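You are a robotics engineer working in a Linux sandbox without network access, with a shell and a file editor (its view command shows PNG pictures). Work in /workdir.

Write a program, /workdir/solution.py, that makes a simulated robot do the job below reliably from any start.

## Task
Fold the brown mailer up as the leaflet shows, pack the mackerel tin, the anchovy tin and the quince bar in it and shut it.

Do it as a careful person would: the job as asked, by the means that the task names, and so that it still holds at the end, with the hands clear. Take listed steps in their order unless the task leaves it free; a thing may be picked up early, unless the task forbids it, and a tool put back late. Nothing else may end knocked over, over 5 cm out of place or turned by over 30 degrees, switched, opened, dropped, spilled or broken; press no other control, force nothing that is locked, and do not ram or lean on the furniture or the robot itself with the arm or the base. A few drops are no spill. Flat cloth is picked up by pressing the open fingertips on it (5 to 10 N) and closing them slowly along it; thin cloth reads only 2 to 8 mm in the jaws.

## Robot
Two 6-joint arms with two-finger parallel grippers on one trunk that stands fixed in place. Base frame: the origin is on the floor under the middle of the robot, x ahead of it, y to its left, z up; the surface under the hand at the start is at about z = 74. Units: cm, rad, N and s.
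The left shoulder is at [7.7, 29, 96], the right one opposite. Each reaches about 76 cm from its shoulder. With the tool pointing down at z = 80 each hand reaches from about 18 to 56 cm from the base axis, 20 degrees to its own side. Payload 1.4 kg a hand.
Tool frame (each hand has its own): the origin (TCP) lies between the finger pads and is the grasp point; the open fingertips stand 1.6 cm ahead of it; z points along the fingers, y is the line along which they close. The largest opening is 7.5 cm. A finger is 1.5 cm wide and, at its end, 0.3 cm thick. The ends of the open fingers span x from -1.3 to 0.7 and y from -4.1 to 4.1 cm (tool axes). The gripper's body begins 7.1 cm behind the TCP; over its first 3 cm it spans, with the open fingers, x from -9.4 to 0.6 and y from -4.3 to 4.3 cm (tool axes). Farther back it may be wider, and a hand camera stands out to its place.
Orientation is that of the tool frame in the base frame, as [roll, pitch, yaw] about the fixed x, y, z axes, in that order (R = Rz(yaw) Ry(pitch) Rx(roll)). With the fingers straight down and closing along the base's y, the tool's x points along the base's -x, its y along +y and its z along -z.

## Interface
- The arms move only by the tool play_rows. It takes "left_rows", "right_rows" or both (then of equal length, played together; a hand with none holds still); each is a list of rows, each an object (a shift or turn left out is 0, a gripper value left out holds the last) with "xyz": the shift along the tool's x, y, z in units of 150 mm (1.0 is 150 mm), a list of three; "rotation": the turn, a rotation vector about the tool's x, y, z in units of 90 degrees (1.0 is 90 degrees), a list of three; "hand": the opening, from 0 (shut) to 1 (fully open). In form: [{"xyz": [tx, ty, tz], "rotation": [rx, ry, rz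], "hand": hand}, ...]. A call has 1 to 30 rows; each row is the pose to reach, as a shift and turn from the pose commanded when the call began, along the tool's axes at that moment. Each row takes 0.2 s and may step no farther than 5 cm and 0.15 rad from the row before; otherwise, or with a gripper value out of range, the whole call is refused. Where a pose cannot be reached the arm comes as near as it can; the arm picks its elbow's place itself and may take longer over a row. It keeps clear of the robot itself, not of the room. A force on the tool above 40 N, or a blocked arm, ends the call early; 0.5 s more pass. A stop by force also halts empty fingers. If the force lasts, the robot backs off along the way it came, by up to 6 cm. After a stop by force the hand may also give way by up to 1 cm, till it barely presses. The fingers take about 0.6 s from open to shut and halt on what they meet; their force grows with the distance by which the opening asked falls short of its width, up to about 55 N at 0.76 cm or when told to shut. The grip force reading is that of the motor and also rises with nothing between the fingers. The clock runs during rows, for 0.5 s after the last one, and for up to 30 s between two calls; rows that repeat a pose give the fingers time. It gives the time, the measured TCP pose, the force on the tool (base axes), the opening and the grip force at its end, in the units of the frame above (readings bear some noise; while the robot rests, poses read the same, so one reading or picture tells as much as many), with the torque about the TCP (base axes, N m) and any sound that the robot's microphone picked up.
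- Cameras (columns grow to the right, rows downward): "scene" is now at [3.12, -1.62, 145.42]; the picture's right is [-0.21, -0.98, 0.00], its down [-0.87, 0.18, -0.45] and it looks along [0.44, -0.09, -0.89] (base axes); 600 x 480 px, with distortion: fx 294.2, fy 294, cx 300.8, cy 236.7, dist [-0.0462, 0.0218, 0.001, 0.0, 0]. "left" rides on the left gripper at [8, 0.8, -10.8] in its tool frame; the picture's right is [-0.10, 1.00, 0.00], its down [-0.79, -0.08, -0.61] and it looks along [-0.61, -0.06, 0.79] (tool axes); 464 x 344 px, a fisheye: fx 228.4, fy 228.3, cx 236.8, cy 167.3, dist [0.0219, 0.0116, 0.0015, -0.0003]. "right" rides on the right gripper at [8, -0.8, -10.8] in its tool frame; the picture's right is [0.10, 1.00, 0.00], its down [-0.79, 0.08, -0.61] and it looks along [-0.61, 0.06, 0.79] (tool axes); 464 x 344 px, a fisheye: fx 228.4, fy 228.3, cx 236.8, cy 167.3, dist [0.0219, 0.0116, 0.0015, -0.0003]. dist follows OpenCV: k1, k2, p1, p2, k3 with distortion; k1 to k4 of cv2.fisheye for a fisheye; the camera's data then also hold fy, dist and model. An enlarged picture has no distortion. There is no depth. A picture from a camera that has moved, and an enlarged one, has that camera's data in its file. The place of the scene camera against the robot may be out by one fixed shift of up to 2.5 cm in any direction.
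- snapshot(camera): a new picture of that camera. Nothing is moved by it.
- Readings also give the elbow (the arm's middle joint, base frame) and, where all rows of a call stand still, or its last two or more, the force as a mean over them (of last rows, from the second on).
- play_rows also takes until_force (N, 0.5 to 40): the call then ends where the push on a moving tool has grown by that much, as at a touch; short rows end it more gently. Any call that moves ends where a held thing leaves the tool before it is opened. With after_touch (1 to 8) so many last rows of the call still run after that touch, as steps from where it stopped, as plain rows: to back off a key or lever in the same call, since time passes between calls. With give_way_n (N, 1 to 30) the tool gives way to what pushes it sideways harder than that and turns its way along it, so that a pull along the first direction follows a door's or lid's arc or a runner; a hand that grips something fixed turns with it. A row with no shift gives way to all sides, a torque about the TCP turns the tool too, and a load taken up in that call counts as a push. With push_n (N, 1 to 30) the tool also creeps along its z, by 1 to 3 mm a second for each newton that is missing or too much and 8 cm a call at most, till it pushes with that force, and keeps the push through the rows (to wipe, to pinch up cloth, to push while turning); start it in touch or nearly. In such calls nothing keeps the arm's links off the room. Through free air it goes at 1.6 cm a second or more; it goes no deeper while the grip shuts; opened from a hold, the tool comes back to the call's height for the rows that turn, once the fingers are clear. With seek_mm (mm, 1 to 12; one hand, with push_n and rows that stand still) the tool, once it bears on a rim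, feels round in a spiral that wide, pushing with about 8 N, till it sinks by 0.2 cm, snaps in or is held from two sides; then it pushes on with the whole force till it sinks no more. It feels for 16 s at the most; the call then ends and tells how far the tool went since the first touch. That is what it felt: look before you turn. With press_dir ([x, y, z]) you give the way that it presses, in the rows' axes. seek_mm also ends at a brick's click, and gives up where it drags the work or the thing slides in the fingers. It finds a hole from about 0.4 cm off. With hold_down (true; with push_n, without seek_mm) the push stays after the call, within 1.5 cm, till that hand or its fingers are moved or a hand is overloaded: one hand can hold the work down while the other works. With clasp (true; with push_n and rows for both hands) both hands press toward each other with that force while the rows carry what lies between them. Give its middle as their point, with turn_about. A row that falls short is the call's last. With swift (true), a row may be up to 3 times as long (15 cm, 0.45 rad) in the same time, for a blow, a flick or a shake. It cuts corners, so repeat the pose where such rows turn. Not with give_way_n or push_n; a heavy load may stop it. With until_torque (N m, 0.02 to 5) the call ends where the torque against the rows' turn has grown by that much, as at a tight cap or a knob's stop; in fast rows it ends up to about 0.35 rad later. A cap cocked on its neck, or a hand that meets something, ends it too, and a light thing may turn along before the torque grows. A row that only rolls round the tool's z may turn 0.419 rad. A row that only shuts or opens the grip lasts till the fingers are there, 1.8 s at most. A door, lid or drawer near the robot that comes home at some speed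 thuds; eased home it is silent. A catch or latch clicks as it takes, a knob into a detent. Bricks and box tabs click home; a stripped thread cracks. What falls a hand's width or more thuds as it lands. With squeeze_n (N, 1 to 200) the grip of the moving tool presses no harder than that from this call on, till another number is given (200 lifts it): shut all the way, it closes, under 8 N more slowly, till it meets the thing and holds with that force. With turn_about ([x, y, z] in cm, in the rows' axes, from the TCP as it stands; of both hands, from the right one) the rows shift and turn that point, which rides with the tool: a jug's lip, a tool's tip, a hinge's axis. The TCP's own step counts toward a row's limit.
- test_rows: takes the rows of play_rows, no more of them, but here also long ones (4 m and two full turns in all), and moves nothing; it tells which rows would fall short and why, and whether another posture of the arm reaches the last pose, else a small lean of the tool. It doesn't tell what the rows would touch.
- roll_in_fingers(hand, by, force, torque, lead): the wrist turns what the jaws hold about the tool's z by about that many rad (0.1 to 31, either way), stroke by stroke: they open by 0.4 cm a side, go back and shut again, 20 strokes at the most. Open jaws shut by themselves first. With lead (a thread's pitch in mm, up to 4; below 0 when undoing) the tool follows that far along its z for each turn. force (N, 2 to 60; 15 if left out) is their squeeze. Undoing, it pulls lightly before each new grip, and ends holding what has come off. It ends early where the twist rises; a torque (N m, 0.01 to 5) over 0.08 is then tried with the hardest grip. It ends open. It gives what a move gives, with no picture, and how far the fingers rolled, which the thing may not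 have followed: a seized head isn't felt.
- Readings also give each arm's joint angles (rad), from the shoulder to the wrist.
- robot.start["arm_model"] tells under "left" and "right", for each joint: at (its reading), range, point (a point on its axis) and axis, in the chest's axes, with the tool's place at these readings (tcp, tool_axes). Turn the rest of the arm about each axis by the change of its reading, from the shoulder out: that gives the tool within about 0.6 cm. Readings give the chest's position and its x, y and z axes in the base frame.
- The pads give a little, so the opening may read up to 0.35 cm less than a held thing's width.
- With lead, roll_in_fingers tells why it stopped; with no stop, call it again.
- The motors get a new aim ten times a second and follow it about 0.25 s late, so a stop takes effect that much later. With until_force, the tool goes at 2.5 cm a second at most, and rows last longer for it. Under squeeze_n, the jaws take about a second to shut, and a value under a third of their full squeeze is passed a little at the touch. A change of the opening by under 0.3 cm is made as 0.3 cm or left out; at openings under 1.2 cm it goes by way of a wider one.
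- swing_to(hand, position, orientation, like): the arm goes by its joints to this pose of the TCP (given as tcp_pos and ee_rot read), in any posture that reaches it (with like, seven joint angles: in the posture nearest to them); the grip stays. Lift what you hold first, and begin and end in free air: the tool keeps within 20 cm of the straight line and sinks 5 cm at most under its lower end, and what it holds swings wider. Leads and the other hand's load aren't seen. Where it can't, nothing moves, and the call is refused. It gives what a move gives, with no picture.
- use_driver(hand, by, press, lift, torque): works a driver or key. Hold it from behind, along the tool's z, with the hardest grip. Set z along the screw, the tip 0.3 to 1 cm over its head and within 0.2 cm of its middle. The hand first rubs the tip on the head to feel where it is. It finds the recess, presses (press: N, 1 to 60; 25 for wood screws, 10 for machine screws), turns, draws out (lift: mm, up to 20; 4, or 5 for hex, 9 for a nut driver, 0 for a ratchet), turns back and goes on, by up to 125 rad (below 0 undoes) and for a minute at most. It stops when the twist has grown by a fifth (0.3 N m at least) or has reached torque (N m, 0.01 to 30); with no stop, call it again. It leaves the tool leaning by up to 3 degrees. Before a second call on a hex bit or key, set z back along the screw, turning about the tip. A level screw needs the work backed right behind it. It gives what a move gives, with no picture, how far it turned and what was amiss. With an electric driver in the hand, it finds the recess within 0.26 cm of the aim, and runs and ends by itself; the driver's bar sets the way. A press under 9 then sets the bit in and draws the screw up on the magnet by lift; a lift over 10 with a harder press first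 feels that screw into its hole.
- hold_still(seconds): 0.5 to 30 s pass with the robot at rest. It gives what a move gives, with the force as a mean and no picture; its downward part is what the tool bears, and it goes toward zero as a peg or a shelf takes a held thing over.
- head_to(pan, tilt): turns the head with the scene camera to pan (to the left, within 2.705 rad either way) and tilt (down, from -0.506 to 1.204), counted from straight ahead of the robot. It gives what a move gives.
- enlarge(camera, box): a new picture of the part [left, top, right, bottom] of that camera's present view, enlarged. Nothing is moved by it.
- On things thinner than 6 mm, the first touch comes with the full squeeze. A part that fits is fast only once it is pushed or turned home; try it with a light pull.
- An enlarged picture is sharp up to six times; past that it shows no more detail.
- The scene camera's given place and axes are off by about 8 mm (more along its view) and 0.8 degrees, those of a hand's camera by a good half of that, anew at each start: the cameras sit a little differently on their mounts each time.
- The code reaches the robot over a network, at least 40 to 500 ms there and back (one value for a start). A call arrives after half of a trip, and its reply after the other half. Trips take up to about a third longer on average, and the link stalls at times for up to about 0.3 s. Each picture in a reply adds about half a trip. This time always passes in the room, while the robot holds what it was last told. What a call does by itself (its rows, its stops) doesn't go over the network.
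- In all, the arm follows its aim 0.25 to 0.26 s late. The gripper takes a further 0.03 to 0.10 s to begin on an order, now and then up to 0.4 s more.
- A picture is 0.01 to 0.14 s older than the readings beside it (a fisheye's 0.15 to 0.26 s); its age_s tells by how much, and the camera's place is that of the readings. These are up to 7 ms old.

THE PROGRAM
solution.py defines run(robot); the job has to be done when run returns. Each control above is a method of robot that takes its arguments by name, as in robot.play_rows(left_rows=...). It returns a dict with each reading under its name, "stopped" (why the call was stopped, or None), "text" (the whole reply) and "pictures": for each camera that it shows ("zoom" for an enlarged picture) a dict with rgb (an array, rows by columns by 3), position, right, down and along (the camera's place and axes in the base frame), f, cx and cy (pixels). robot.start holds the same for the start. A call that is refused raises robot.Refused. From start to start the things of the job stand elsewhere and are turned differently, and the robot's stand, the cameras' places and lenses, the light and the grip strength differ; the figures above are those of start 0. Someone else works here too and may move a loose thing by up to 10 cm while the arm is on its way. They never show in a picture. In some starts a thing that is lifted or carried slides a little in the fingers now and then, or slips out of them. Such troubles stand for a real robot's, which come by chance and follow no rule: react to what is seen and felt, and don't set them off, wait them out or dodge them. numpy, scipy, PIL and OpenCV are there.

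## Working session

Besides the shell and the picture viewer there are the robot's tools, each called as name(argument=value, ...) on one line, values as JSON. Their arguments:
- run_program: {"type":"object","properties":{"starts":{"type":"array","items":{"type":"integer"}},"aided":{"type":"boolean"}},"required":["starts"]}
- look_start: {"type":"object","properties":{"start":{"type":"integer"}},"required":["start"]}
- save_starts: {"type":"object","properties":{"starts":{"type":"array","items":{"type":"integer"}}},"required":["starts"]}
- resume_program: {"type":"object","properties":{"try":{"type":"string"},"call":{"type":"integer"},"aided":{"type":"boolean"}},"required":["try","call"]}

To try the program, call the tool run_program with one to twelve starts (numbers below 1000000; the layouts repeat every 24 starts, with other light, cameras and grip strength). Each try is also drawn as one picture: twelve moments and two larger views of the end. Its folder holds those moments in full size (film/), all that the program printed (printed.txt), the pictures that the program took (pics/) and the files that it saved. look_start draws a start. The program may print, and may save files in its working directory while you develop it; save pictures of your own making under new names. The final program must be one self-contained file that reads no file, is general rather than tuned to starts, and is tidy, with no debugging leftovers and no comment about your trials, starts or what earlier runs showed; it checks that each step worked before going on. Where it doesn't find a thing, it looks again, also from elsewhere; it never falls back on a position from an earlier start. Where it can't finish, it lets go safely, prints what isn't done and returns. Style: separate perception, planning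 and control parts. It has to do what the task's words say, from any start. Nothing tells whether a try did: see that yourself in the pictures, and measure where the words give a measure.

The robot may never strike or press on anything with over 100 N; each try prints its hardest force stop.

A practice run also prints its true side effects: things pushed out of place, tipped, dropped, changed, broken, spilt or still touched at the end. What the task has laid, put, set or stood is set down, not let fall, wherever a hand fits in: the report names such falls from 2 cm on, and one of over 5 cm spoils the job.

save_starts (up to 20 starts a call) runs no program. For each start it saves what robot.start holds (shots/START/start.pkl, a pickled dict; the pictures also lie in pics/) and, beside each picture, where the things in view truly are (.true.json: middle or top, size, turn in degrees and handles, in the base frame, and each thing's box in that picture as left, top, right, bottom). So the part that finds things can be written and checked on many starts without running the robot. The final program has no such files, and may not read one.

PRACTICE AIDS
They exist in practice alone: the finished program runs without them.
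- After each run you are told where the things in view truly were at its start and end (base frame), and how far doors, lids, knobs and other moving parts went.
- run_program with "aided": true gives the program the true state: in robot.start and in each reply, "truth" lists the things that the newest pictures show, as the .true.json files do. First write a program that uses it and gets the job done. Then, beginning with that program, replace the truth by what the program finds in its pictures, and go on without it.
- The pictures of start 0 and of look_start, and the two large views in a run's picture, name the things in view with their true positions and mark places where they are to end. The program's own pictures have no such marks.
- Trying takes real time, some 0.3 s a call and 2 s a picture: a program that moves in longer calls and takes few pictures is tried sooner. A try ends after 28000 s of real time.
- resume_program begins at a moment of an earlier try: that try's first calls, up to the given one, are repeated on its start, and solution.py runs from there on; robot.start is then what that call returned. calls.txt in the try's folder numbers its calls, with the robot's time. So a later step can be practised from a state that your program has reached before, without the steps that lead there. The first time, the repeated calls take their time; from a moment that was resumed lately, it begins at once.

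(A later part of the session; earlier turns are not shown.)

```bash
cd /workdir; ls dev; wc -l dev/*.py
```

```text
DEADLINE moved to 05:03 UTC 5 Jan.
run040 edge-lift battery: OPEN gripper lower pad, lean 8..14 with skew (side 7, yaw 10, either sign) 16/16; closed tip unreliable.
run043: WORKS: edge_lift (open, N=8, tool barely rotating) to 54deg -> B rest 9; pinch front wall at lean 45 (grip reads 0.26 vs 0 empty), wrist-fold to 133 -> rest 67. Blank then tips onto lid side (base tilted 14). dev/s1.py has the steps; ck()/load() checkpoints in util.py; dev/mock.py x y yaw = offline reach check.
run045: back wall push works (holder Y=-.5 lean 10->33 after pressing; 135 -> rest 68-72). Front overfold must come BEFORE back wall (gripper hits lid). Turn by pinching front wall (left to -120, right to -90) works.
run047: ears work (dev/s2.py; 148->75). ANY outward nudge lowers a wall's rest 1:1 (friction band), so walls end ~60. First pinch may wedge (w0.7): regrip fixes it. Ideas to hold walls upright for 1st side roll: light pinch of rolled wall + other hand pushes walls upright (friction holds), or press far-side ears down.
b.sh
e1.py
e2.py
e3.py
e4.py
e5.py
kin.py
mock.py
mont.py
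mot.py
s1.py
s2.py
util.py
    3 dev/e1.py
    3 dev/e2.py
   19 dev/e3.py
   28 dev/e4.py
   13 dev/e5.py
  105 dev/kin.py
   36 dev/mock.py
   12 dev/mont.py
   81 dev/mot.py
  124 dev/s1.py
   34 dev/s2.py
   61 dev/util.py
  519 total
```

```bash
cd /workdir; cat dev/kin.py dev/mot.py dev/util.py
```

```text
import math
import numpy as np
from scipy.spatial.transform import Rotation as Rot

SIDE = {'left': 1.0, 'right': -1.0}
Q_LO = np.array([-2.583, -1.535, 0.035, -1.535, 0.035, -2.059])
Q_HI = np.array([3.019, 2.059, 3.054, 1.535, 3.106, 2.059])
UPPER, FORE, FORE_BEND, WRIST, HAND, CRANK = 26.4, 25.22, 0.240, 7.39, 16.63, 4.42

def unit(v):
    v = np.asarray(v, float)
    return v / np.linalg.norm(v)

def rot(axis, angle):
    return Rot.from_rotvec(unit(axis) * angle).as_matrix()

def ik(hand, p, R):
    """Joint angles (elbow up) for a tool pose, or None when out of reach."""
    s = SIDE[hand]
    w = np.asarray(p) - HAND * R[:, 2] - CRANK * R[:, 0] - (6.0, 30.0 * s, 96.0)
    head = math.atan2(w[1], w[0])
    er = np.array([math.cos(head), math.sin(head), 0.0]); en = np.array([-er[1], er[0], 0.0])
    z = R[:, 2]
    pitch = math.atan2(z @ er, z[2]) % (2 * math.pi)
    side = math.asin(max(-1, min(1, z @ en)))
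    link = er * math.sin(pitch) + np.array([0, 0, math.cos(pitch)])
    r = math.hypot(w[0], w[1]) - 2.0 - WRIST * math.sin(pitch)
    h = w[2] - WRIST * math.cos(pitch)
    d = math.hypot(r, h)
    c = (d * d - UPPER ** 2 - FORE ** 2) / (2 * UPPER * FORE)
    if abs(c) > 1:
        return None
    bend = math.acos(c)
    q2 = math.atan2(r, h) - math.atan2(FORE * math.sin(bend), UPPER + FORE * c)
    q4 = bend + FORE_BEND
    x0 = np.cross(en, link)
    y0 = np.cross(z, x0)
    roll = math.atan2(R[:, 0] @ y0, R[:, 0] @ x0)
    return np.array([-s * head, q2, q4, pitch - q2 - q4, math.pi / 2 + s * side, -s * roll])

def margin(hand, p, R):
    q = ik(hand, p, R)
    if q is None: return -1.0
    return float(min((q - Q_LO).min(), (Q_HI - q).min(), q[2] - FORE_BEND - 0.1))

def arm_points(hand, p, R):
    q = ik(hand, p, R); s = SIDE[hand]
    er = np.array([math.cos(-s * q[0]), math.sin(-s * q[0]), 0]); ez = np.array([0, 0, 1.0])
    sh = np.array([6, 30 * s, 96.0]) + 2 * er
    el = sh + UPPER * (er * math.sin(q[1]) + ez * math.cos(q[1]))
    a = q[1] + q[2] - FORE_BEND
    wr = el + FORE * (er * math.sin(a) + ez * math.cos(a))
    return sh, el, wr, np.asarray(p) - HAND * R[:, 2] - CRANK * R[:, 0]

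def frame(z, x):
    z = unit(z); x = np.asarray(x, float); x = unit(x - (x @ z) * z)
    return np.column_stack([x, np.cross(z, x), z])

def arm_spheres(hand, p, R, opening):
    """Centres and radii of spheres that cover a hand, its wrist and its forearm."""
    q = ik(hand, p, R); s = SIDE[hand]
    _, _, wr, W = arm_points(hand, p, R)
    er = np.array([math.cos(-s * q[0]), math.sin(-s * q[0]), 0]); en = np.array([-er[1], er[0], 0])
    link = unit(W - wr); out = np.cross(link, en)
    fore = er * math.sin(q[1] + q[2]) + np.array([0, 0, math.cos(q[1] + q[2])])
    T = lambda *v: p + R @ np.array(v, float)
    o = 3.75 * opening; C = []
    for k in (1, -1):
        C += [(T(0, k * (o + .1), 1.3), T(0, k * (o + .9), -5), .4), (T(0, k * (o + .1), 1.3), T(-6, k * (o + 1), -5), .3),
              (T(-.5, k * (o + 1.1), -6), T(-8.3, k * (o + 1.1), -6), .8)]
    C += [(T(x, -3.2, -8.1), T(x, 3.2, -8.1), .9) for x in (-.6, -4.4, -8.2)]
    C += [(T(-4.4, 0, -10), T(-4.4, 0, -18), 2.5), (T(8, 0, -10.8), T(4, 0, -11.3), 1.2),
          (W + .9 * out + 1.3 * link, W + 6.9 * out + 1.3 * link, 3.3), (wr, wr + .1 * en, 4.9),
          (wr + 2.9 * out, W + 4.1 * out, 3.0), (wr - 3 * fore, wr - 22 * fore, 3.5)]
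    t = np.linspace(0, 1, 6)[:, None]
    return np.vstack([a + (b - a) * t for a, b, _ in C]), np.repeat([c[2] for c in C], 6)

def arm_gap(left, right):
    (a, ra), (b, rb) = left, right
    return float((np.linalg.norm(a[:, None] - b, axis=2) - ra[:, None] - rb).min())

def plate_gap(sph):
    b, r = sph
    return float((np.hypot(np.maximum(b[:, 0] - 20.8, 0), b[:, 2] - 87.0) - r).min())

def chain(hand, q):
    """Joint axes, points on them, and the tool pose at joint angles q."""
    s = SIDE[hand]; ez = np.array([0, 0, 1.0])
    er = np.array([math.cos(-s * q[0]), math.sin(-s * q[0]), 0]); en = np.array([-er[1], er[0], 0])
    way = lambda a: er * math.sin(a) + ez * math.cos(a)
    foot = np.array([6, 30 * s, 96.0]); sh = foot + 2 * er
    el = sh + UPPER * way(q[1]); wr = el + FORE * way(q[1] + q[2] - FORE_BEND)
    link = way(q[1] + q[2] + q[3]); W = wr + WRIST * link
    side = s * (q[4] - math.pi / 2); z = link * math.cos(side) + en * math.sin(side)
    x0 = np.cross(en, link); x = x0 * math.cos(-s * q[5]) + np.cross(z, x0) * math.sin(-s * q[5])
    R = np.column_stack([x, np.cross(z, x), z])
    return np.array([-s * ez, en, en, en, -s * x0, -s * z]), np.array([foot, sh, el, wr, W, W]), W + HAND * z + CRANK * x, R

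def fk(hand, q):
    return chain(hand, q)[2:]

def lever(hand, q, point):
    """Rows: how far (cm) a point on the tool moves per radian of each joint."""
    axes, pts, _, _ = chain(hand, q)
    return np.cross(axes, point - pts)
TIP = np.array([0.0, 0.0, 1.6])
KP = np.array([80, 80, 80, 10, 10, 10.0])
FRICTION = np.array([.5, 1.0, 1.0, .09, .09, .09])
class Aim:
    """A point of the tool (off) at a place, with an orientation, pushing with force F."""
    def __init__(s, pt, R, F=(0, 0, 0), g=None, off=TIP):
        s.pt, s.R, s.F, s.g, s.off = np.array(pt, float), R, np.array(F, float), g, np.array(off, float)
    @property
    def p(s): return s.pt - s.R @ s.off
    def but(s, **k):
        d = dict(pt=s.pt, R=s.R, F=s.F, g=None, off=s.off); d.update(k); return Aim(**d)
    def toward(s, o, t):
        a = s.p + s.R @ o.off
        R = s.R @ Rot.from_rotvec(t * Rot.from_matrix(s.R.T @ o.R).as_rotvec()).as_matrix()
        return Aim(a + t * (o.pt - a), R, s.F + t * (o.F - s.F), o.g, o.off)
    def command(s, h):
        q = ik(h, s.p, s.R)
        if q is None or not s.F.any(): return s.p, s.R
        return fk(h, q + lever(h, q, s.pt) @ s.F / 100 / KP)
def turn_between(A, B): return np.linalg.norm(Rot.from_matrix(A.T @ B).as_rotvec())
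class Arms:
    def __init__(self, robot):
        self.robot = robot; self.r = robot.start; self.n = 0; self.log = []
        self.cmd = {h: self.meas(h) for h in SIDE}
        self.aim = {h: Aim(self.tip(h), self.meas(h)[1]) for h in SIDE}
        self.T = {}; self.keep(self.r)
    def keep(self, r):
        if 'left_tcp_pos' in r: self.r = r
        for t in r.get('truth') or []: self.T[t['name'].replace('brown mailer ', '')] = t
        return r
    def call(self, name, **k):
        self.n += 1
        r = self.keep(getattr(self.robot, name)(**k))
        for l in r['text'].split('\n'):
            if l and not l.startswith(('left_', 'right_', 'chest', 'head', 'clock', 'taken', 'stopped in', 'stops so')) and 'joints allow' not in l and 'times; it' not in l: print('  #', self.n, l[:170])
        return r
    def meas(self, h):
        return np.array(self.r[h + '_tcp_pos'], float), Rot.from_euler('xyz', self.r[h + '_ee_rot']).as_matrix()
    def tip(self, h, off=TIP):
        p, R = self.meas(h); return p + R @ off
    def push(self, h):
        q = ik(h, *self.meas(h)); qc = ik(h, *self.cmd[h])
        if q is None or qc is None: return np.zeros(3)
        J = lever(h, q, self.tip(h, self.aim[h].off)) / 100
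        return np.linalg.lstsq(J / FRICTION[:, None], KP * (qc - q) / FRICTION, rcond=None)[0]
    def swing(self, h, a):
        q = ik(h, a.p, a.R); k = {}
        if q is not None: k['like'] = [float(v) for v in np.insert(q, 2, 0.0)]
        r = self.call('swing_to', hand=h, position=[float(v) for v in a.p], orientation=[float(v) for v in Rot.from_matrix(a.R).as_euler('xyz')], **k)
        self.cmd[h] = (a.p, a.R); self.aim[h] = a
        if r['stopped']: raise RuntimeError('swing')
        return r
    def move(self, step=2.0, turn=0.12, hold=0, **kw):
        paths = {h: kw.pop(h) for h in SIDE if h in kw}
        paths = {h: v if isinstance(v, list) else [v] for h, v in paths.items()}
        n = max(len(v) for v in paths.values())
        rows = {h: [] for h in paths}; cur = {h: self.aim[h] for h in paths}
        for i in range(n):
            tg = {h: v[min(i, len(v) - 1)] for h, v in paths.items()}; m = 1
            for h in paths:
                a, b = cur[h].command(h), tg[h].command(h)
                m = max(m, math.ceil(max(np.linalg.norm(a[0] - b[0]) / step, turn_between(a[1], b[1]) / turn) - 1e-6))
            for h in paths:
                rows[h] += [cur[h].toward(tg[h], j / m) for j in range(1, m + 1)]; cur[h] = tg[h]
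        for h in paths: rows[h] += [rows[h][-1]] * hold
        for a in range(0, len(rows[h]), 30):
            args = {}
            for h in paths:
                p0, R0 = self.cmd[h]; out = []
                for w in rows[h][a:a + 30]:
                    p, R = w.command(h)
                    if margin(h, p, R) < -0.01: print('  !reach', h, p.round(1), None if ik(h, p, R) is None else ik(h, p, R).round(2))
                    row = {'xyz': (R0.T @ (p - p0) / 15).tolist(), 'rotation': (Rot.from_matrix(R0.T @ R).as_rotvec() / (math.pi / 2)).tolist()}
                    if w.g is not None: row['hand'] = float(w.g)
                    out.append(row)
                args[h + '_rows'] = out
            r = self.call('play_rows', **args, **kw)
            for h in paths: self.aim[h] = rows[h][a:a + 30][-1]; self.cmd[h] = self.aim[h].command(h)
            if 'out of reach' in r['text'] or r['stopped']: raise RuntimeError(str(r['stopped']))
        return r
np.set_printoptions(precision=2, suppress=True, linewidth=200)
np.set_printoptions(precision=2, suppress=True, linewidth=200)
import pickle, os, json
def proj(p,P):
    d=np.asarray(P)-p['position']; z=d@p['along']
    return np.array([p['f']*(d@p['right'])/z+p['cx'],p['f']*(d@p['down'])/z+p['cy']])
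AB={'front wall':'F','back wall':'B','lid':'Ld','tuck flap':'Tk','left front ear':'lfe','left back ear':'lbe','right front ear':'rfe','right back ear':'rbe','left outer wall':'lo','left wall top':'lt','left inner wall':'li','right outer wall':'ro','right wall top':'rt','right inner wall':'ri','left lid wing':'lw','right lid wing':'rw'}
def vs(v,n=1): return ','.join(f'{x:.{n}f}' for x in v)
LAST={}
def st(A,tag='',hands=()):
    m=A.T['brown mailer']; B=Box(A); s=f"{A.n} {tag} "; now=np.array([*m['centre'],m['yaw']/4,m['tilt']/4])
    if abs(now-LAST.get('box',0)).max()>.29: LAST['box']=now; s+=f"box {vs(m['centre'])} {m['yaw']:.0f} t{m['tilt']} "
    for n,a in AB.items():
        if n in A.T and abs(A.T[n]['now']-LAST.get(n,0))>1.5: LAST[n]=A.T[n]['now']; s+=f"{a}={LAST[n]:.0f} "
    for h in hands:
        s+=f" |{h[0]} {vs(B.loc(A.tip(h,A.aim[h].off)))} F {vs(B.R.T@A.push(h))}"
        if .02<A.r[h+'_grip_width']<7.3: s+=f" w{A.r[h+'_grip_width']}"
    print(s)
def lean(tilt,toward,xdir):
    """tool pointing down, its body leaning by tilt deg toward heading 'toward' (deg); camera side at heading xdir"""
    t=np.radians(toward); x=np.radians(xdir)
    return rot([-math.sin(t),math.cos(t),0],np.radians(tilt))@frame([0,0,-1],[math.cos(x),math.sin(x),0])
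def zoom(A,P,w=70):
    sc=A.sc; c=proj(sc,P)
    return A.call('enlarge',camera='scene',box=[int(c[0]-w),int(c[1]-w*.8),int(c[0]+w),int(c[1]+w*.8)])
def snap(A): A.sc=A.call('snapshot',camera='scene')['pictures']['scene']
def park(A):
    A.swing('left',Aim([25,45,98],lean(0,0,180))); A.swing('right',Aim([25,-45,98],lean(0,0,180))); snap(A)
FLIP=np.diag([1,-1,1.])
class Box:
    """mailer frame; m=-1 mirrors X (and swaps the hands)"""
    def __init__(s,A,m=1,pose=None):
        if pose is None: t=A.T['brown mailer']; pose=(*t['centre'][:2],t['yaw'])
        s.pose=np.array(pose,float); s.yaw=pose[2]; s.m=m
        s.R=rot([0,0,1],math.radians(s.yaw))@np.diag([m,1,1.]); s.c=np.array([*pose[:2],74.0])
        s.L,s.Rt=('left','right') if m>0 else ('right','left'); s.T=np.eye(3) if m>0 else FLIP
    def P(s,X,Y,Z): return s.c+s.R@np.array([X,Y,Z],float)
    def aim(s,pt,R,F=(0,0,0),g=None,off=TIP): return Aim(s.P(*pt),s.R@R@s.T,s.R@np.array(F,float),g,s.T@np.array(off,float))
    def loc(s,p): return s.R.T@(p-s.c)
    def at(s,A,h): return s.loc(A.tip(h,A.aim[h].off))
def gaps(A):
    S={h:arm_spheres(h,*A.cmd[h],A.r[h+'_grip_width']/7.5) for h in SIDE}
    return round(arm_gap(S['left'],S['right']),1),round(plate_gap(S['left']),1),round(plate_gap(S['right']),1)
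def RX(d): return rot([1,0,0],math.radians(d))
def RY(d): return rot([0,1,0],math.radians(d))
def RZ(d): return rot([0,0,1],math.radians(d))
def cs(a): return math.cos(math.radians(a)),math.sin(math.radians(a))
def hz(A,h,off,w=40):
    """zoom of the hand camera about a tool point"""
    s=-SIDE[h]*-1
    pos=np.array([8,.8*s,-10.8]); ri=unit([-.10*s,1,0]); al=unit([-.61,-.06*s,.79]); dn=np.cross(al,ri)
    d=np.array(off,float)-pos; x,y,z=d@ri,d@dn,d@al; r=math.hypot(x,y); th=math.atan2(r,z)
    u,v=236.8+228.4*th*x/r,167.3+228.4*th*y/r
    return A.call('enlarge',camera=h,box=[int(u-w),int(v-w*.75),int(u+w),int(v+w*.75)])
def ck(A,name):
    if type(A.robot).__name__=='M': return
    pickle.dump({k:(v if k!='aim' else {h:a.__dict__ for h,a in v.items()}) for k,v in A.__dict__.items() if k in('n','cmd','aim','T','sc','mem')},open(f'ck_{name}.pkl','wb')); print('CK',name,A.n)
def load(A,run,name):
    d=pickle.load(open(f'/workdir/runs/{run}/ck_{name}.pkl','rb'))
    for h,a in d.pop('aim').items(): A.aim[h]=Aim(**a)
    A.__dict__.update(d)
    if 'left_tcp_pos' not in A.robot.start: A.call('hold_still',seconds=.5)
```

```bash
cd /workdir; cat dev/s1.py dev/s2.py dev/e1.py
```

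```text
SPOTS=np.array([(a*x,y) for a in(1,-1) for x,y in((7,-9.5),(12.5,-9.3),(12.5,9.3),(7.5,3.5),(7.5,-3.5),(13.5,3.5),(13.5,-3.5),(20.5,3),(20.5,-3),(7,9.5),(6.5,16),(6.5,22),(5,28))]+[(0,-9),(0,9.5),(0,19),(0,28)])
def wrap(a): return (a+180)%360-180
def reaching(h,p,least=12):
    """Orientation that leans toward the hand's shoulder as far as needed to reach p."""
    d=np.array([6,30*SIDE[h]])-p[:2]; hd=math.degrees(math.atan2(d[1],d[0]))
    return lean(float(np.clip((np.hypot(*d)-40)*2.2+least,least,42)),hd,hd)
def plan_stroke(pose,goal):
    d=1.35*np.array([goal[0]-pose[0],goal[1]-pose[1],wrap(goal[2]-pose[2])]); best=None
    for part in (1,.75,.5,.33,.2):
        if abs(d[2])*part>75: continue
        n=max(2,int(abs(d[2])*part/10)+1)
        boxes=[Box(None,pose=pose+d*part*t) for t in np.linspace(0,1,n)]
        ok={}
        for h in SIDE:
            ok[h]=[]
            for s in SPOTS:
                P=[b.P(*s,.3) for b in boxes]
                if all(p[0]>29 and p[1]*SIDE[h]>-8 and margin(h,p-reaching(h,p)@TIP,reaching(h,p))>.1 for p in P): ok[h].append(np.array(P))
        for a in ok['left']:
            for b in ok['right']:
                if (a[:,1]-b[:,1]).min()<15: continue
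                score=part*min(np.linalg.norm(a[0]-b[0]),34)**1.5
                if best is None or score>best[0]: best=(score,a,b,part)
    return best
def drag(A,goal):
    for k in range(8):
        B=Box(A); pose=B.pose
        if np.hypot(*(pose-goal)[:2])<1.5 and abs(wrap(pose[2]-goal[2]))<5: break
        _,a,b,part=plan_stroke(pose,goal); paths=dict(left=a,right=b); N=6
        up=np.array([0,0,1.])
        A.move(**{h:[Aim(P[0]+6*up,reaching(h,P[0]),g=0),Aim(P[0]+1.5*up,reaching(h,P[0]))] for h,P in paths.items()},step=4)
        A.move(**{h:Aim(P[0],reaching(h,P[0]),-N*up) for h,P in paths.items()},step=.8)
        go={}
        for h,P in paths.items():
            P=P+up*(A.tip(h)[2]-P[0,2]); V=np.gradient(P,axis=0); V/=np.maximum(np.linalg.norm(V,axis=1),.3)[:,None]
            go[h]=[Aim(p,reaching(h,p),N*(.4*v-up)) for p,v in zip(P,V)]
        A.move(**go,step=2)
        st(A,f'drag {part} sep {np.linalg.norm(a[0]-b[0]):.0f} '+vs(B.loc(a[0])[:2])+' '+vs(B.loc(b[0])[:2])+' lag '+' '.join(vs((A.tip(h)-go[h][-1].pt)[:2]) for h in SIDE))
        A.move(**{h:[Aim(A.tip(h),A.aim[h].R,-2*up),Aim(A.tip(h)+5*up,A.aim[h].R)] for h in SIDE},step=2)
def press(A,B,h,XY,R,N=20,above=7):
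    """Set the shut fingers on the card and hold it down; gives the aim for a sideways counter force."""
    A.move(**{h:[B.aim((*XY,above),R,g=0),B.aim((*XY,2),R)]},step=4)
    A.move(**{h:B.aim((*XY,.5),R,(0,0,-5))},step=.7); p=B.at(A,h)
    hold=lambda fx=0,fy=0,R=R:B.aim(p,R,(fx,fy,-N))
    A.move(**{h:hold()},step=.8)
    return hold
def lift_off(A,h,up=6):
    a=A.aim[h]; p=A.tip(h,a.off); A.move(**{h:[a.but(pt=p,F=(0,0,-2)),a.but(pt=p+[0,0,1],F=(0,0,0)),a.but(pt=p-up*a.R[:,2],F=(0,0,0))]},step=2)

class Plane:
    """Upright plane in the mailer frame: u runs outward along heading `out`, at the sideways offset of `origin`."""
    def __init__(s,B,origin,out,xdir):
        s.B,s.o,s.out,s.xdir=B,np.array([*origin,0.]),out,xdir; s.e=np.array([*cs(out),0]); s.up=np.array([0,0,1.])
    def aim(s,u,z,tl,F=(0,0),g=None,off=TIP,skew=0,turn=0):
        k=skew*np.sign(cs(s.xdir-s.out)[1])
        R=rot(np.cross(s.up,s.e),math.radians(turn))@RZ(12*k)@rot(s.e,math.radians(-8*k))@lean(tl,s.out,s.xdir)
        return s.B.aim(s.o+u*s.e+z*s.up,R,F[0]*s.e+F[1]*s.up,g,off)
    def outer(s,g): return (0,(3.75*g+.1)*np.sign(cs(s.xdir-s.out)[1]),1.6)
    def inner(s,g): return (0,-s.outer(g)[1],1.6)
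    def at(s,A,h):
        p=s.B.at(A,h)-s.o; return p@s.e,p[2]
def edge_lift(A,h,V,length,top,N=8,T=1.5,skew=1,dbg=0):
    f=lambda u,z,F=(0,0),a=0:V.aim(u,z,10,F,1,V.outer(1),skew,a)
    o='left' if h=='right' else 'right'; held=A.aim[o]; brace=lambda n:held.but(F=V.B.R@(n*V.e-22*V.up))
    A.move(**{h:[f(length+2.5,6),f(length+1.4,1.2)]},step=4)
    A.move(**{h:f(length+1.4,0,(0,-4)),o:brace(0)},step=1); z0=V.at(A,h)[1]
    A.move(**{h:f(length,z0,(-N-1,-3)),o:brace(.5*N)},step=.7); r,z1=V.at(A,h); u0=r-length
    def arc(a,N,T,dr=0):
        c,s=cs(a); return f(u0+(length+dr)*c,z0+(length+dr)*s,(-N*c-T*s,-N*s+T*c),a*.25)
    As=[0,20/length,48/length,*np.linspace(95/length,top,8)]
    for part in ([As[:4]]+[[a] for a in As[4:]] if dbg else [As]):
        A.move(**{h:[arc(a,N,T) for a in part]},step=3); u,z=V.at(A,h)
        st(A,f'lift u0 {u0:.1f} z{z0:.1f},{z1:.1f} end r{math.hypot(u-u0,z-z0):.1f} a{math.degrees(math.atan2(z-z0,u-u0)):.0f}/{part[-1]:.0f}',[h])
    A.move(**{h:[arc(top,0,0),arc(top,0,0,2.5)],o:brace(0)},step=1.5); st(A,'rel')
def front_wall(A,skip=0):
    B=Box(A); h,o='left','right'; X=2.5
    if not skip: hold=press(A,B,o,(X,9.5),lean(25,90,0),N=22); edge_lift(A,h,Plane(B,(X,6.4),-90,0),19.06,54); ck(A,'lift')
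    V=Plane(B,(X,-6.4),-90,0); low=lambda g:(0,3.75*g+.1,1.6)
    f=lambda u,z,g=1:V.aim(u,z,45,g=g,off=low(g))
    A.move(**{h:[f(11,9),f(8,1.2),f(5.5,1.2),f(3.2,3)]},step=3); st(A,'under',[h])
    lift_off(A,o); st(A,'free',[h])
    A.move(**{h:[f(3.2,3,g) for g in (.8,.6,.4,.2,0)]},hold=4,squeeze_n=200); st(A,'pinched',[h])
    A.move(**{o:Aim([28,-30,92],lean(0,0,180))},step=4)
    def arc(a,r,F=0,g=None):
        c,s=cs(a); return V.aim(r*c+max(0,a-90)*.13,.15+r*s,90-a,(0,-F),g)
    A.move(**{h:[arc(a,4) for a in (45,60,75,90,75,60)]+[arc(55,3.8,g=.2)]*3+[arc(55,3.8,g=0)]*4}); st(A,'regrip',[h])
    A.move(**{h:[arc(75,3.8),arc(90,3.5,4)]}); r=V.at(A,h)[1]-.15; st(A,90,[h])
    for k in range(2):
        A.move(**{h:[arc(a,r,3) for a in (100,115,130,140,149)]}); st(A,149,[h])
        A.move(**{h:[arc(a,r,1) for a in (130,115,100,86)]})
    A.move(**{h:[arc(86,r,g=.4)]*3+[arc(86,10)]}); st(A,'rel')
def back_wall(A):
    B=Box(A); h,o='right','left'; X=1.5
    hold=press(A,B,o,(X,-.5),lean(10,-90,0),N=20,above=10); st(A,'held'); B=Box(A)
    V=Plane(B,(X,6.4),90,0)
    def arc(a,r,T=0):
        c,s=cs(a); return V.aim(r*c+.4*s,.15+r*s-.4*c,np.interp(a,[90,140],[45,15]),(-T*s,T*c),0)
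    A.move(**{h:[V.aim(28,7,45,g=0),V.aim(27,1.2,45),V.aim(23,1.2,45)],o:hold(R=lean(33,-90,0))},step=3); st(A,'under')
    A.move(**{h:[arc(a,21,.5) for a in range(15,80,10)]},step=3); st(A,'75',[h]); snap(A)
    A.move(**{h:[arc(80,15,1),arc(85,9,2),arc(90,5.2,4),arc(105,5.2,4),arc(120,5.2,4)]},step=2); st(A,'120',[h])
    A.move(**{h:[arc(136,5.2,6)]},step=2); st(A,'136',[h]); zoom(A,B.P(0,0,5),80)
    A.move(**{h:[arc(a,5.2) for a in (120,100,80,65)]},step=2); st(A,'rel')
    for k in range(2):
        A.move(**{h:[arc(a,5.2,T) for a,T in ((80,1),(100,3),(120,5),(135,8),(147,11))]},step=2); st(A,'140',[h])
        A.move(**{h:[arc(a,5.2) for a in (120,100,80,65)]},step=2); st(A,'rel')
    A.move(**{h:[V.aim(12,8,45),V.aim(22,16,20)],o:hold(R=lean(15,-90,0))},step=4)
    lift_off(A,o,9); st(A,'off')
def pinch_front(A,h,xdir,X):
    B=Box(A); V=Plane(B,(X,-6.4),-90,xdir); a0=A.T['front wall']['now']
    def arc(a,r,F=0,g=None):
        c,s=cs(a); return V.aim(r*c,.15+r*s,90-a,(0,-F),g)
    A.move(**{h:[arc(a0,12,g=.5),arc(a0,8),arc(a0,4)]},step=3,turn=.14)
    A.move(**{h:[arc(a0,4,g=0)]},hold=4,squeeze_n=200); st(A,'pinched',[h])
    return B,V,arc,a0
def carry(A,h,B,goal):
    a=A.aim[h]; pt=B.loc(a.pt); R=B.R.T@a.R; d=np.array([goal[0]-B.pose[0],goal[1]-B.pose[1],wrap(goal[2]-B.yaw)])
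    A.move(**{h:[Box(None,pose=B.pose+d*t).aim(pt+[0,0,.2],R) for t in np.linspace(0,1,7)]},step=2,turn=.1)
    a=A.aim[h]; A.move(**{h:[a.but(g=.4)]*3+[a.but(pt=a.pt-8*a.R[:,2])]}); st(A,'carried')
def turn_box(A):
    h='left'; B,V,arc,a0=pinch_front(A,h,0,2.5)
    snap(A); carry(A,h,Box(A),(39,3,-120)); snap(A)
    A.move(left=Aim([30,25,92],lean(0,0,180)),step=4)
    h='right'; A.move(right=Aim([30,-20,90],lean(0,0,-120)),step=4); B,V,arc,a0=pinch_front(A,h,0,3); carry(A,h,B,(40,0,-90))
    A.move(right=Aim([30,-25,92],lean(0,0,180)),step=4); snap(A); st(A,'turned'); zoom(A,Box(A).P(0,0,5),90)
def ear(A,m,end,wall,top=150):
    """end: -1 front, +1 back"""
    B=Box(A,m); h=B.Rt; c,s=cs(wall); up=np.array([0,end*c,s]); n=np.array([0,-end*s,c]); ex=np.array([1.,0,0])
    def f(e,rho=3.2,r=4.2,T=0,g=0):
        ce,se=cs(e); out=se*ex-ce*n
        p=np.array([10,6.4*end,.15])+rho*up+r*(ce*ex+se*n)+.65*out
        R=lean(np.interp(e,[30,110],[33,8]),0,np.interp(e,[0,150],[235,200])) if end>0 else lean(np.interp(e,[0,110],[20,8]),0,np.interp(e,[0,150],[185,250]))
        return B.aim(p,R,-T*out,g)
    a=f(-22); A.move(**{h:[a.but(pt=a.pt-9*a.R[:,2],g=0),a.but(pt=a.pt-4*a.R[:,2]),a]},step=3,turn=.14); st(A,'behind',[h])
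    A.move(**{h:[f(e,T=1.5) for e in np.linspace(0,top,9)]},step=2); st(A,'ear',[h])
    A.move(**{h:[f(e) for e in (130,105,80,60)]+[f(60,rho=9)]},step=2.5); st(A,'rel')
def ears(A,m):
    B=Box(A,m); o=B.L
    hold=press(A,B,o,(-4,-2.5),lean(20,180,-90),N=15,above=11)
    ear(A,m,1,A.T['back wall']['now']); snap(A); ear(A,m,-1,A.T['front wall']['now'])
def side_wall(A,m):
    B=Box(A,m); h=B.Rt; V=Plane(B,(10.33,0),0,-90)
    A.move(**{h:V.aim(12,11,10)},step=4,turn=.14)
    A.move(**{h:V.aim(20,11,10)},step=4,turn=.14); snap(A)
    edge_lift(A,h,Plane(B,(16.9,0),0,-90),6.6,75,N=8,T=2,dbg=1)
    bend=A.T[('right' if m>0 else 'left')+' wall top']['now']+A.T[('right' if m>0 else 'left')+' inner wall']['now']
    def arc(a,T=0,r=4.4):
        c,s=cs(a); c2,s2=cs(a+bend); return V.aim(6.3*c+r*c2+.4*s2,.15+6.3*s+r*s2-.4*c2,np.interp(a+bend,[45,130],[45,25]),(-T*s2,T*c2),0)
    A.move(**{h:[V.aim(15,9,30,g=0),V.aim(16,5,45),V.aim(15,1,45),V.aim(11.5,1,45)]},step=3); st(A,'under')
    A.move(**{h:[arc(a,1) for a in range(0,91,15)]},step=3); st(A,'up',[h]); zoom(A,B.P(8,0,5),50)
def roll(A,m):
    B=Box(A,m); h=B.Rt
    def f(phi,w,tl,T=2.5,r=4.6):
        c,s=cs(phi); d=np.array([-s,0,c]); out=np.array([c,0,s])
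        p=np.array([10.33-.67*min(1,phi/150),-.5,6.45])+r*d+.3*out
        return B.aim(p,RY(tl)@lean(20,-90,-90),-T*out,w/7.5,(0,w/2+.1,1.6))
    for k,path in enumerate(([(45,1,20),(60,3,15)],[(75,5,10),(90,6.5,5)],[(105,6,0),(120,5.2,0)],[(135,4.3,0),(150,3.3,0)],[(165,2.2,0),(180,1,0,0)],[(180,.5,0,0)])):
        A.move(**{h:[f(*v) for v in path]},step=.7,hold=2); st(A,path[-1][0],[h]); hz(A,h,(0,1,-1.5),90)
    a=A.aim[h]; a=a.but(pt=a.p,off=(0,0,0),F=(0,0,0),g=.45); A.move(**{h:[a]*3+[a.but(pt=a.pt+[0,0,9])]}); st(A,'rel'); hz(A,h,(0,0,5),90)
def run(robot):
    A=Arms(robot); load(A,'047_start23','ears')
    side_wall(A,1); ck(A,'side'); roll(A,1); ck(A,'roll')
```

```bash
cd /workdir; ls runs/050_start23 runs/050_start23/pics; tail -30 runs/050_start23/printed.txt; cat dev/mont.py
```

```text
runs/050_start23:
calls.txt
ck_roll.pkl
ck_side.pkl
film
film.png
pics
printed.txt
solution.py

runs/050_start23/pics:
118_scene.json
118_scene.png
135_zoom.json
135_zoom.png
137_zoom.json
137_zoom.png
139_zoom.json
139_zoom.png
141_zoom.json
141_zoom.png
143_zoom.json
143_zoom.png
146_zoom.json
146_zoom.png
148_zoom.json
148_zoom.png
150_zoom.json
150_zoom.png
90 lift u0 -0.3 z0.0,0.0 end r6.7 a10/14 box 40.3,0.1,74.1 -91 t0 F=63 B=59 Ld=-7 rfe=76 rbe=74 ro=2 rt=2 ri=2  |r 23.2,-0.5,1.1 F -8.9,-0.1,3.1
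91 lift u0 -0.3 z0.0,0.0 end r6.7 a17/23 rt=6 ri=6  |r 23.0,-0.5,2.0 F -8.9,-0.1,2.2
92 lift u0 -0.3 z0.0,0.0 end r6.7 a24/32 ro=-0 rt=12 ri=12  |r 22.7,-0.6,2.7 F -8.3,-0.4,2.1
93 lift u0 -0.3 z0.0,0.0 end r6.7 a31/40 rt=16 ri=16  |r 22.3,-0.6,3.4 F -8.3,-0.1,0.8
94 lift u0 -0.3 z0.0,0.0 end r6.7 a36/49 ri=21  |r 21.9,-0.6,4.0 F -8.1,-0.4,0.6
95 lift u0 -0.3 z0.0,0.0 end r6.6 a42/58 ri=28  |r 21.5,-0.6,4.5 F -7.7,-0.4,-0.5
96 lift u0 -0.3 z0.0,0.0 end r6.6 a46/66 ri=32  |r 21.2,-0.5,4.7 F -7.7,-0.5,-1.2
97 lift u0 -0.3 z0.0,0.0 end r6.6 a51/75 ri=39  |r 20.7,-0.6,5.1 F -7.8,0.0,-3.9
98 rel rt=2 ri=15 
99 under 
100 up rfe=84 rbe=84 ro=80 rt=12 ri=29  |r 9.4,-0.1,10.3 F -0.2,-0.5,0.2
CK side 101
102 60 rfe=101 rbe=101 ro=95 rt=15 ri=39  |r 5.8,-0.4,9.6 F -1.1,0.6,-4.5 w2.99
104 90 rfe=111 rbe=108 ro=99 rt=9 ri=61  |r 4.8,-0.3,7.9 F -0.9,1.6,-8.3 w6.5
106 120 rfe=108 rbe=106 rt=7 ri=72  |r 5.0,-0.3,7.3 F -2.0,4.9,-17.4 w5.2
108 150 B=61 rfe=110 rbe=109 rt=5 ri=77  |r 5.9,0.0,7.0 F -2.5,7.6,-24.0 w3.48
110 180 B=63 rfe=122 rbe=118 ro=102 rt=13 ri=62  |r 7.5,0.6,7.1 F -4.1,9.3,-27.2 w1.12
112 180 rbe=121 rt=18 ri=57  |r 7.8,0.6,7.0 F -3.8,9.1,-26.8 w0.62
114 rel F=61 B=57 rfe=85 rbe=85 ro=82 rt=10 ri=47 
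CK roll 115
import sys,glob,numpy as np
from PIL import Image,ImageDraw
# usage: mont.py out cols scale gamma files...
out,cols,sc,gam=sys.argv[1],int(sys.argv[2]),float(sys.argv[3]),float(sys.argv[4]);fs=sys.argv[5:]
W,H=int(600*sc),int(480*sc)
M=Image.new('RGB',(W*cols,H*-(-len(fs)//cols)))
for i,f in enumerate(fs):
    im=Image.open(f).convert('RGB'); k=min(W/im.width,H/im.height); im=im.resize((int(im.width*k),int(im.height*k)),Image.LANCZOS)
    im=Image.fromarray((255*(np.array(im)/255)**gam).astype('uint8'))
    ImageDraw.Draw(im).text((3,3),f.split('/')[-1][:-4],fill=(255,255,0))
    M.paste(im,(i%cols*W,i//cols*H))
M.save(out)
```

```bash
cd /workdir; python3 dev/mont.py tmp/m.png 3 0.8 0.7 runs/050_start23/pics/1[3-5]*_zoom.png
```

```text
(no output)
```

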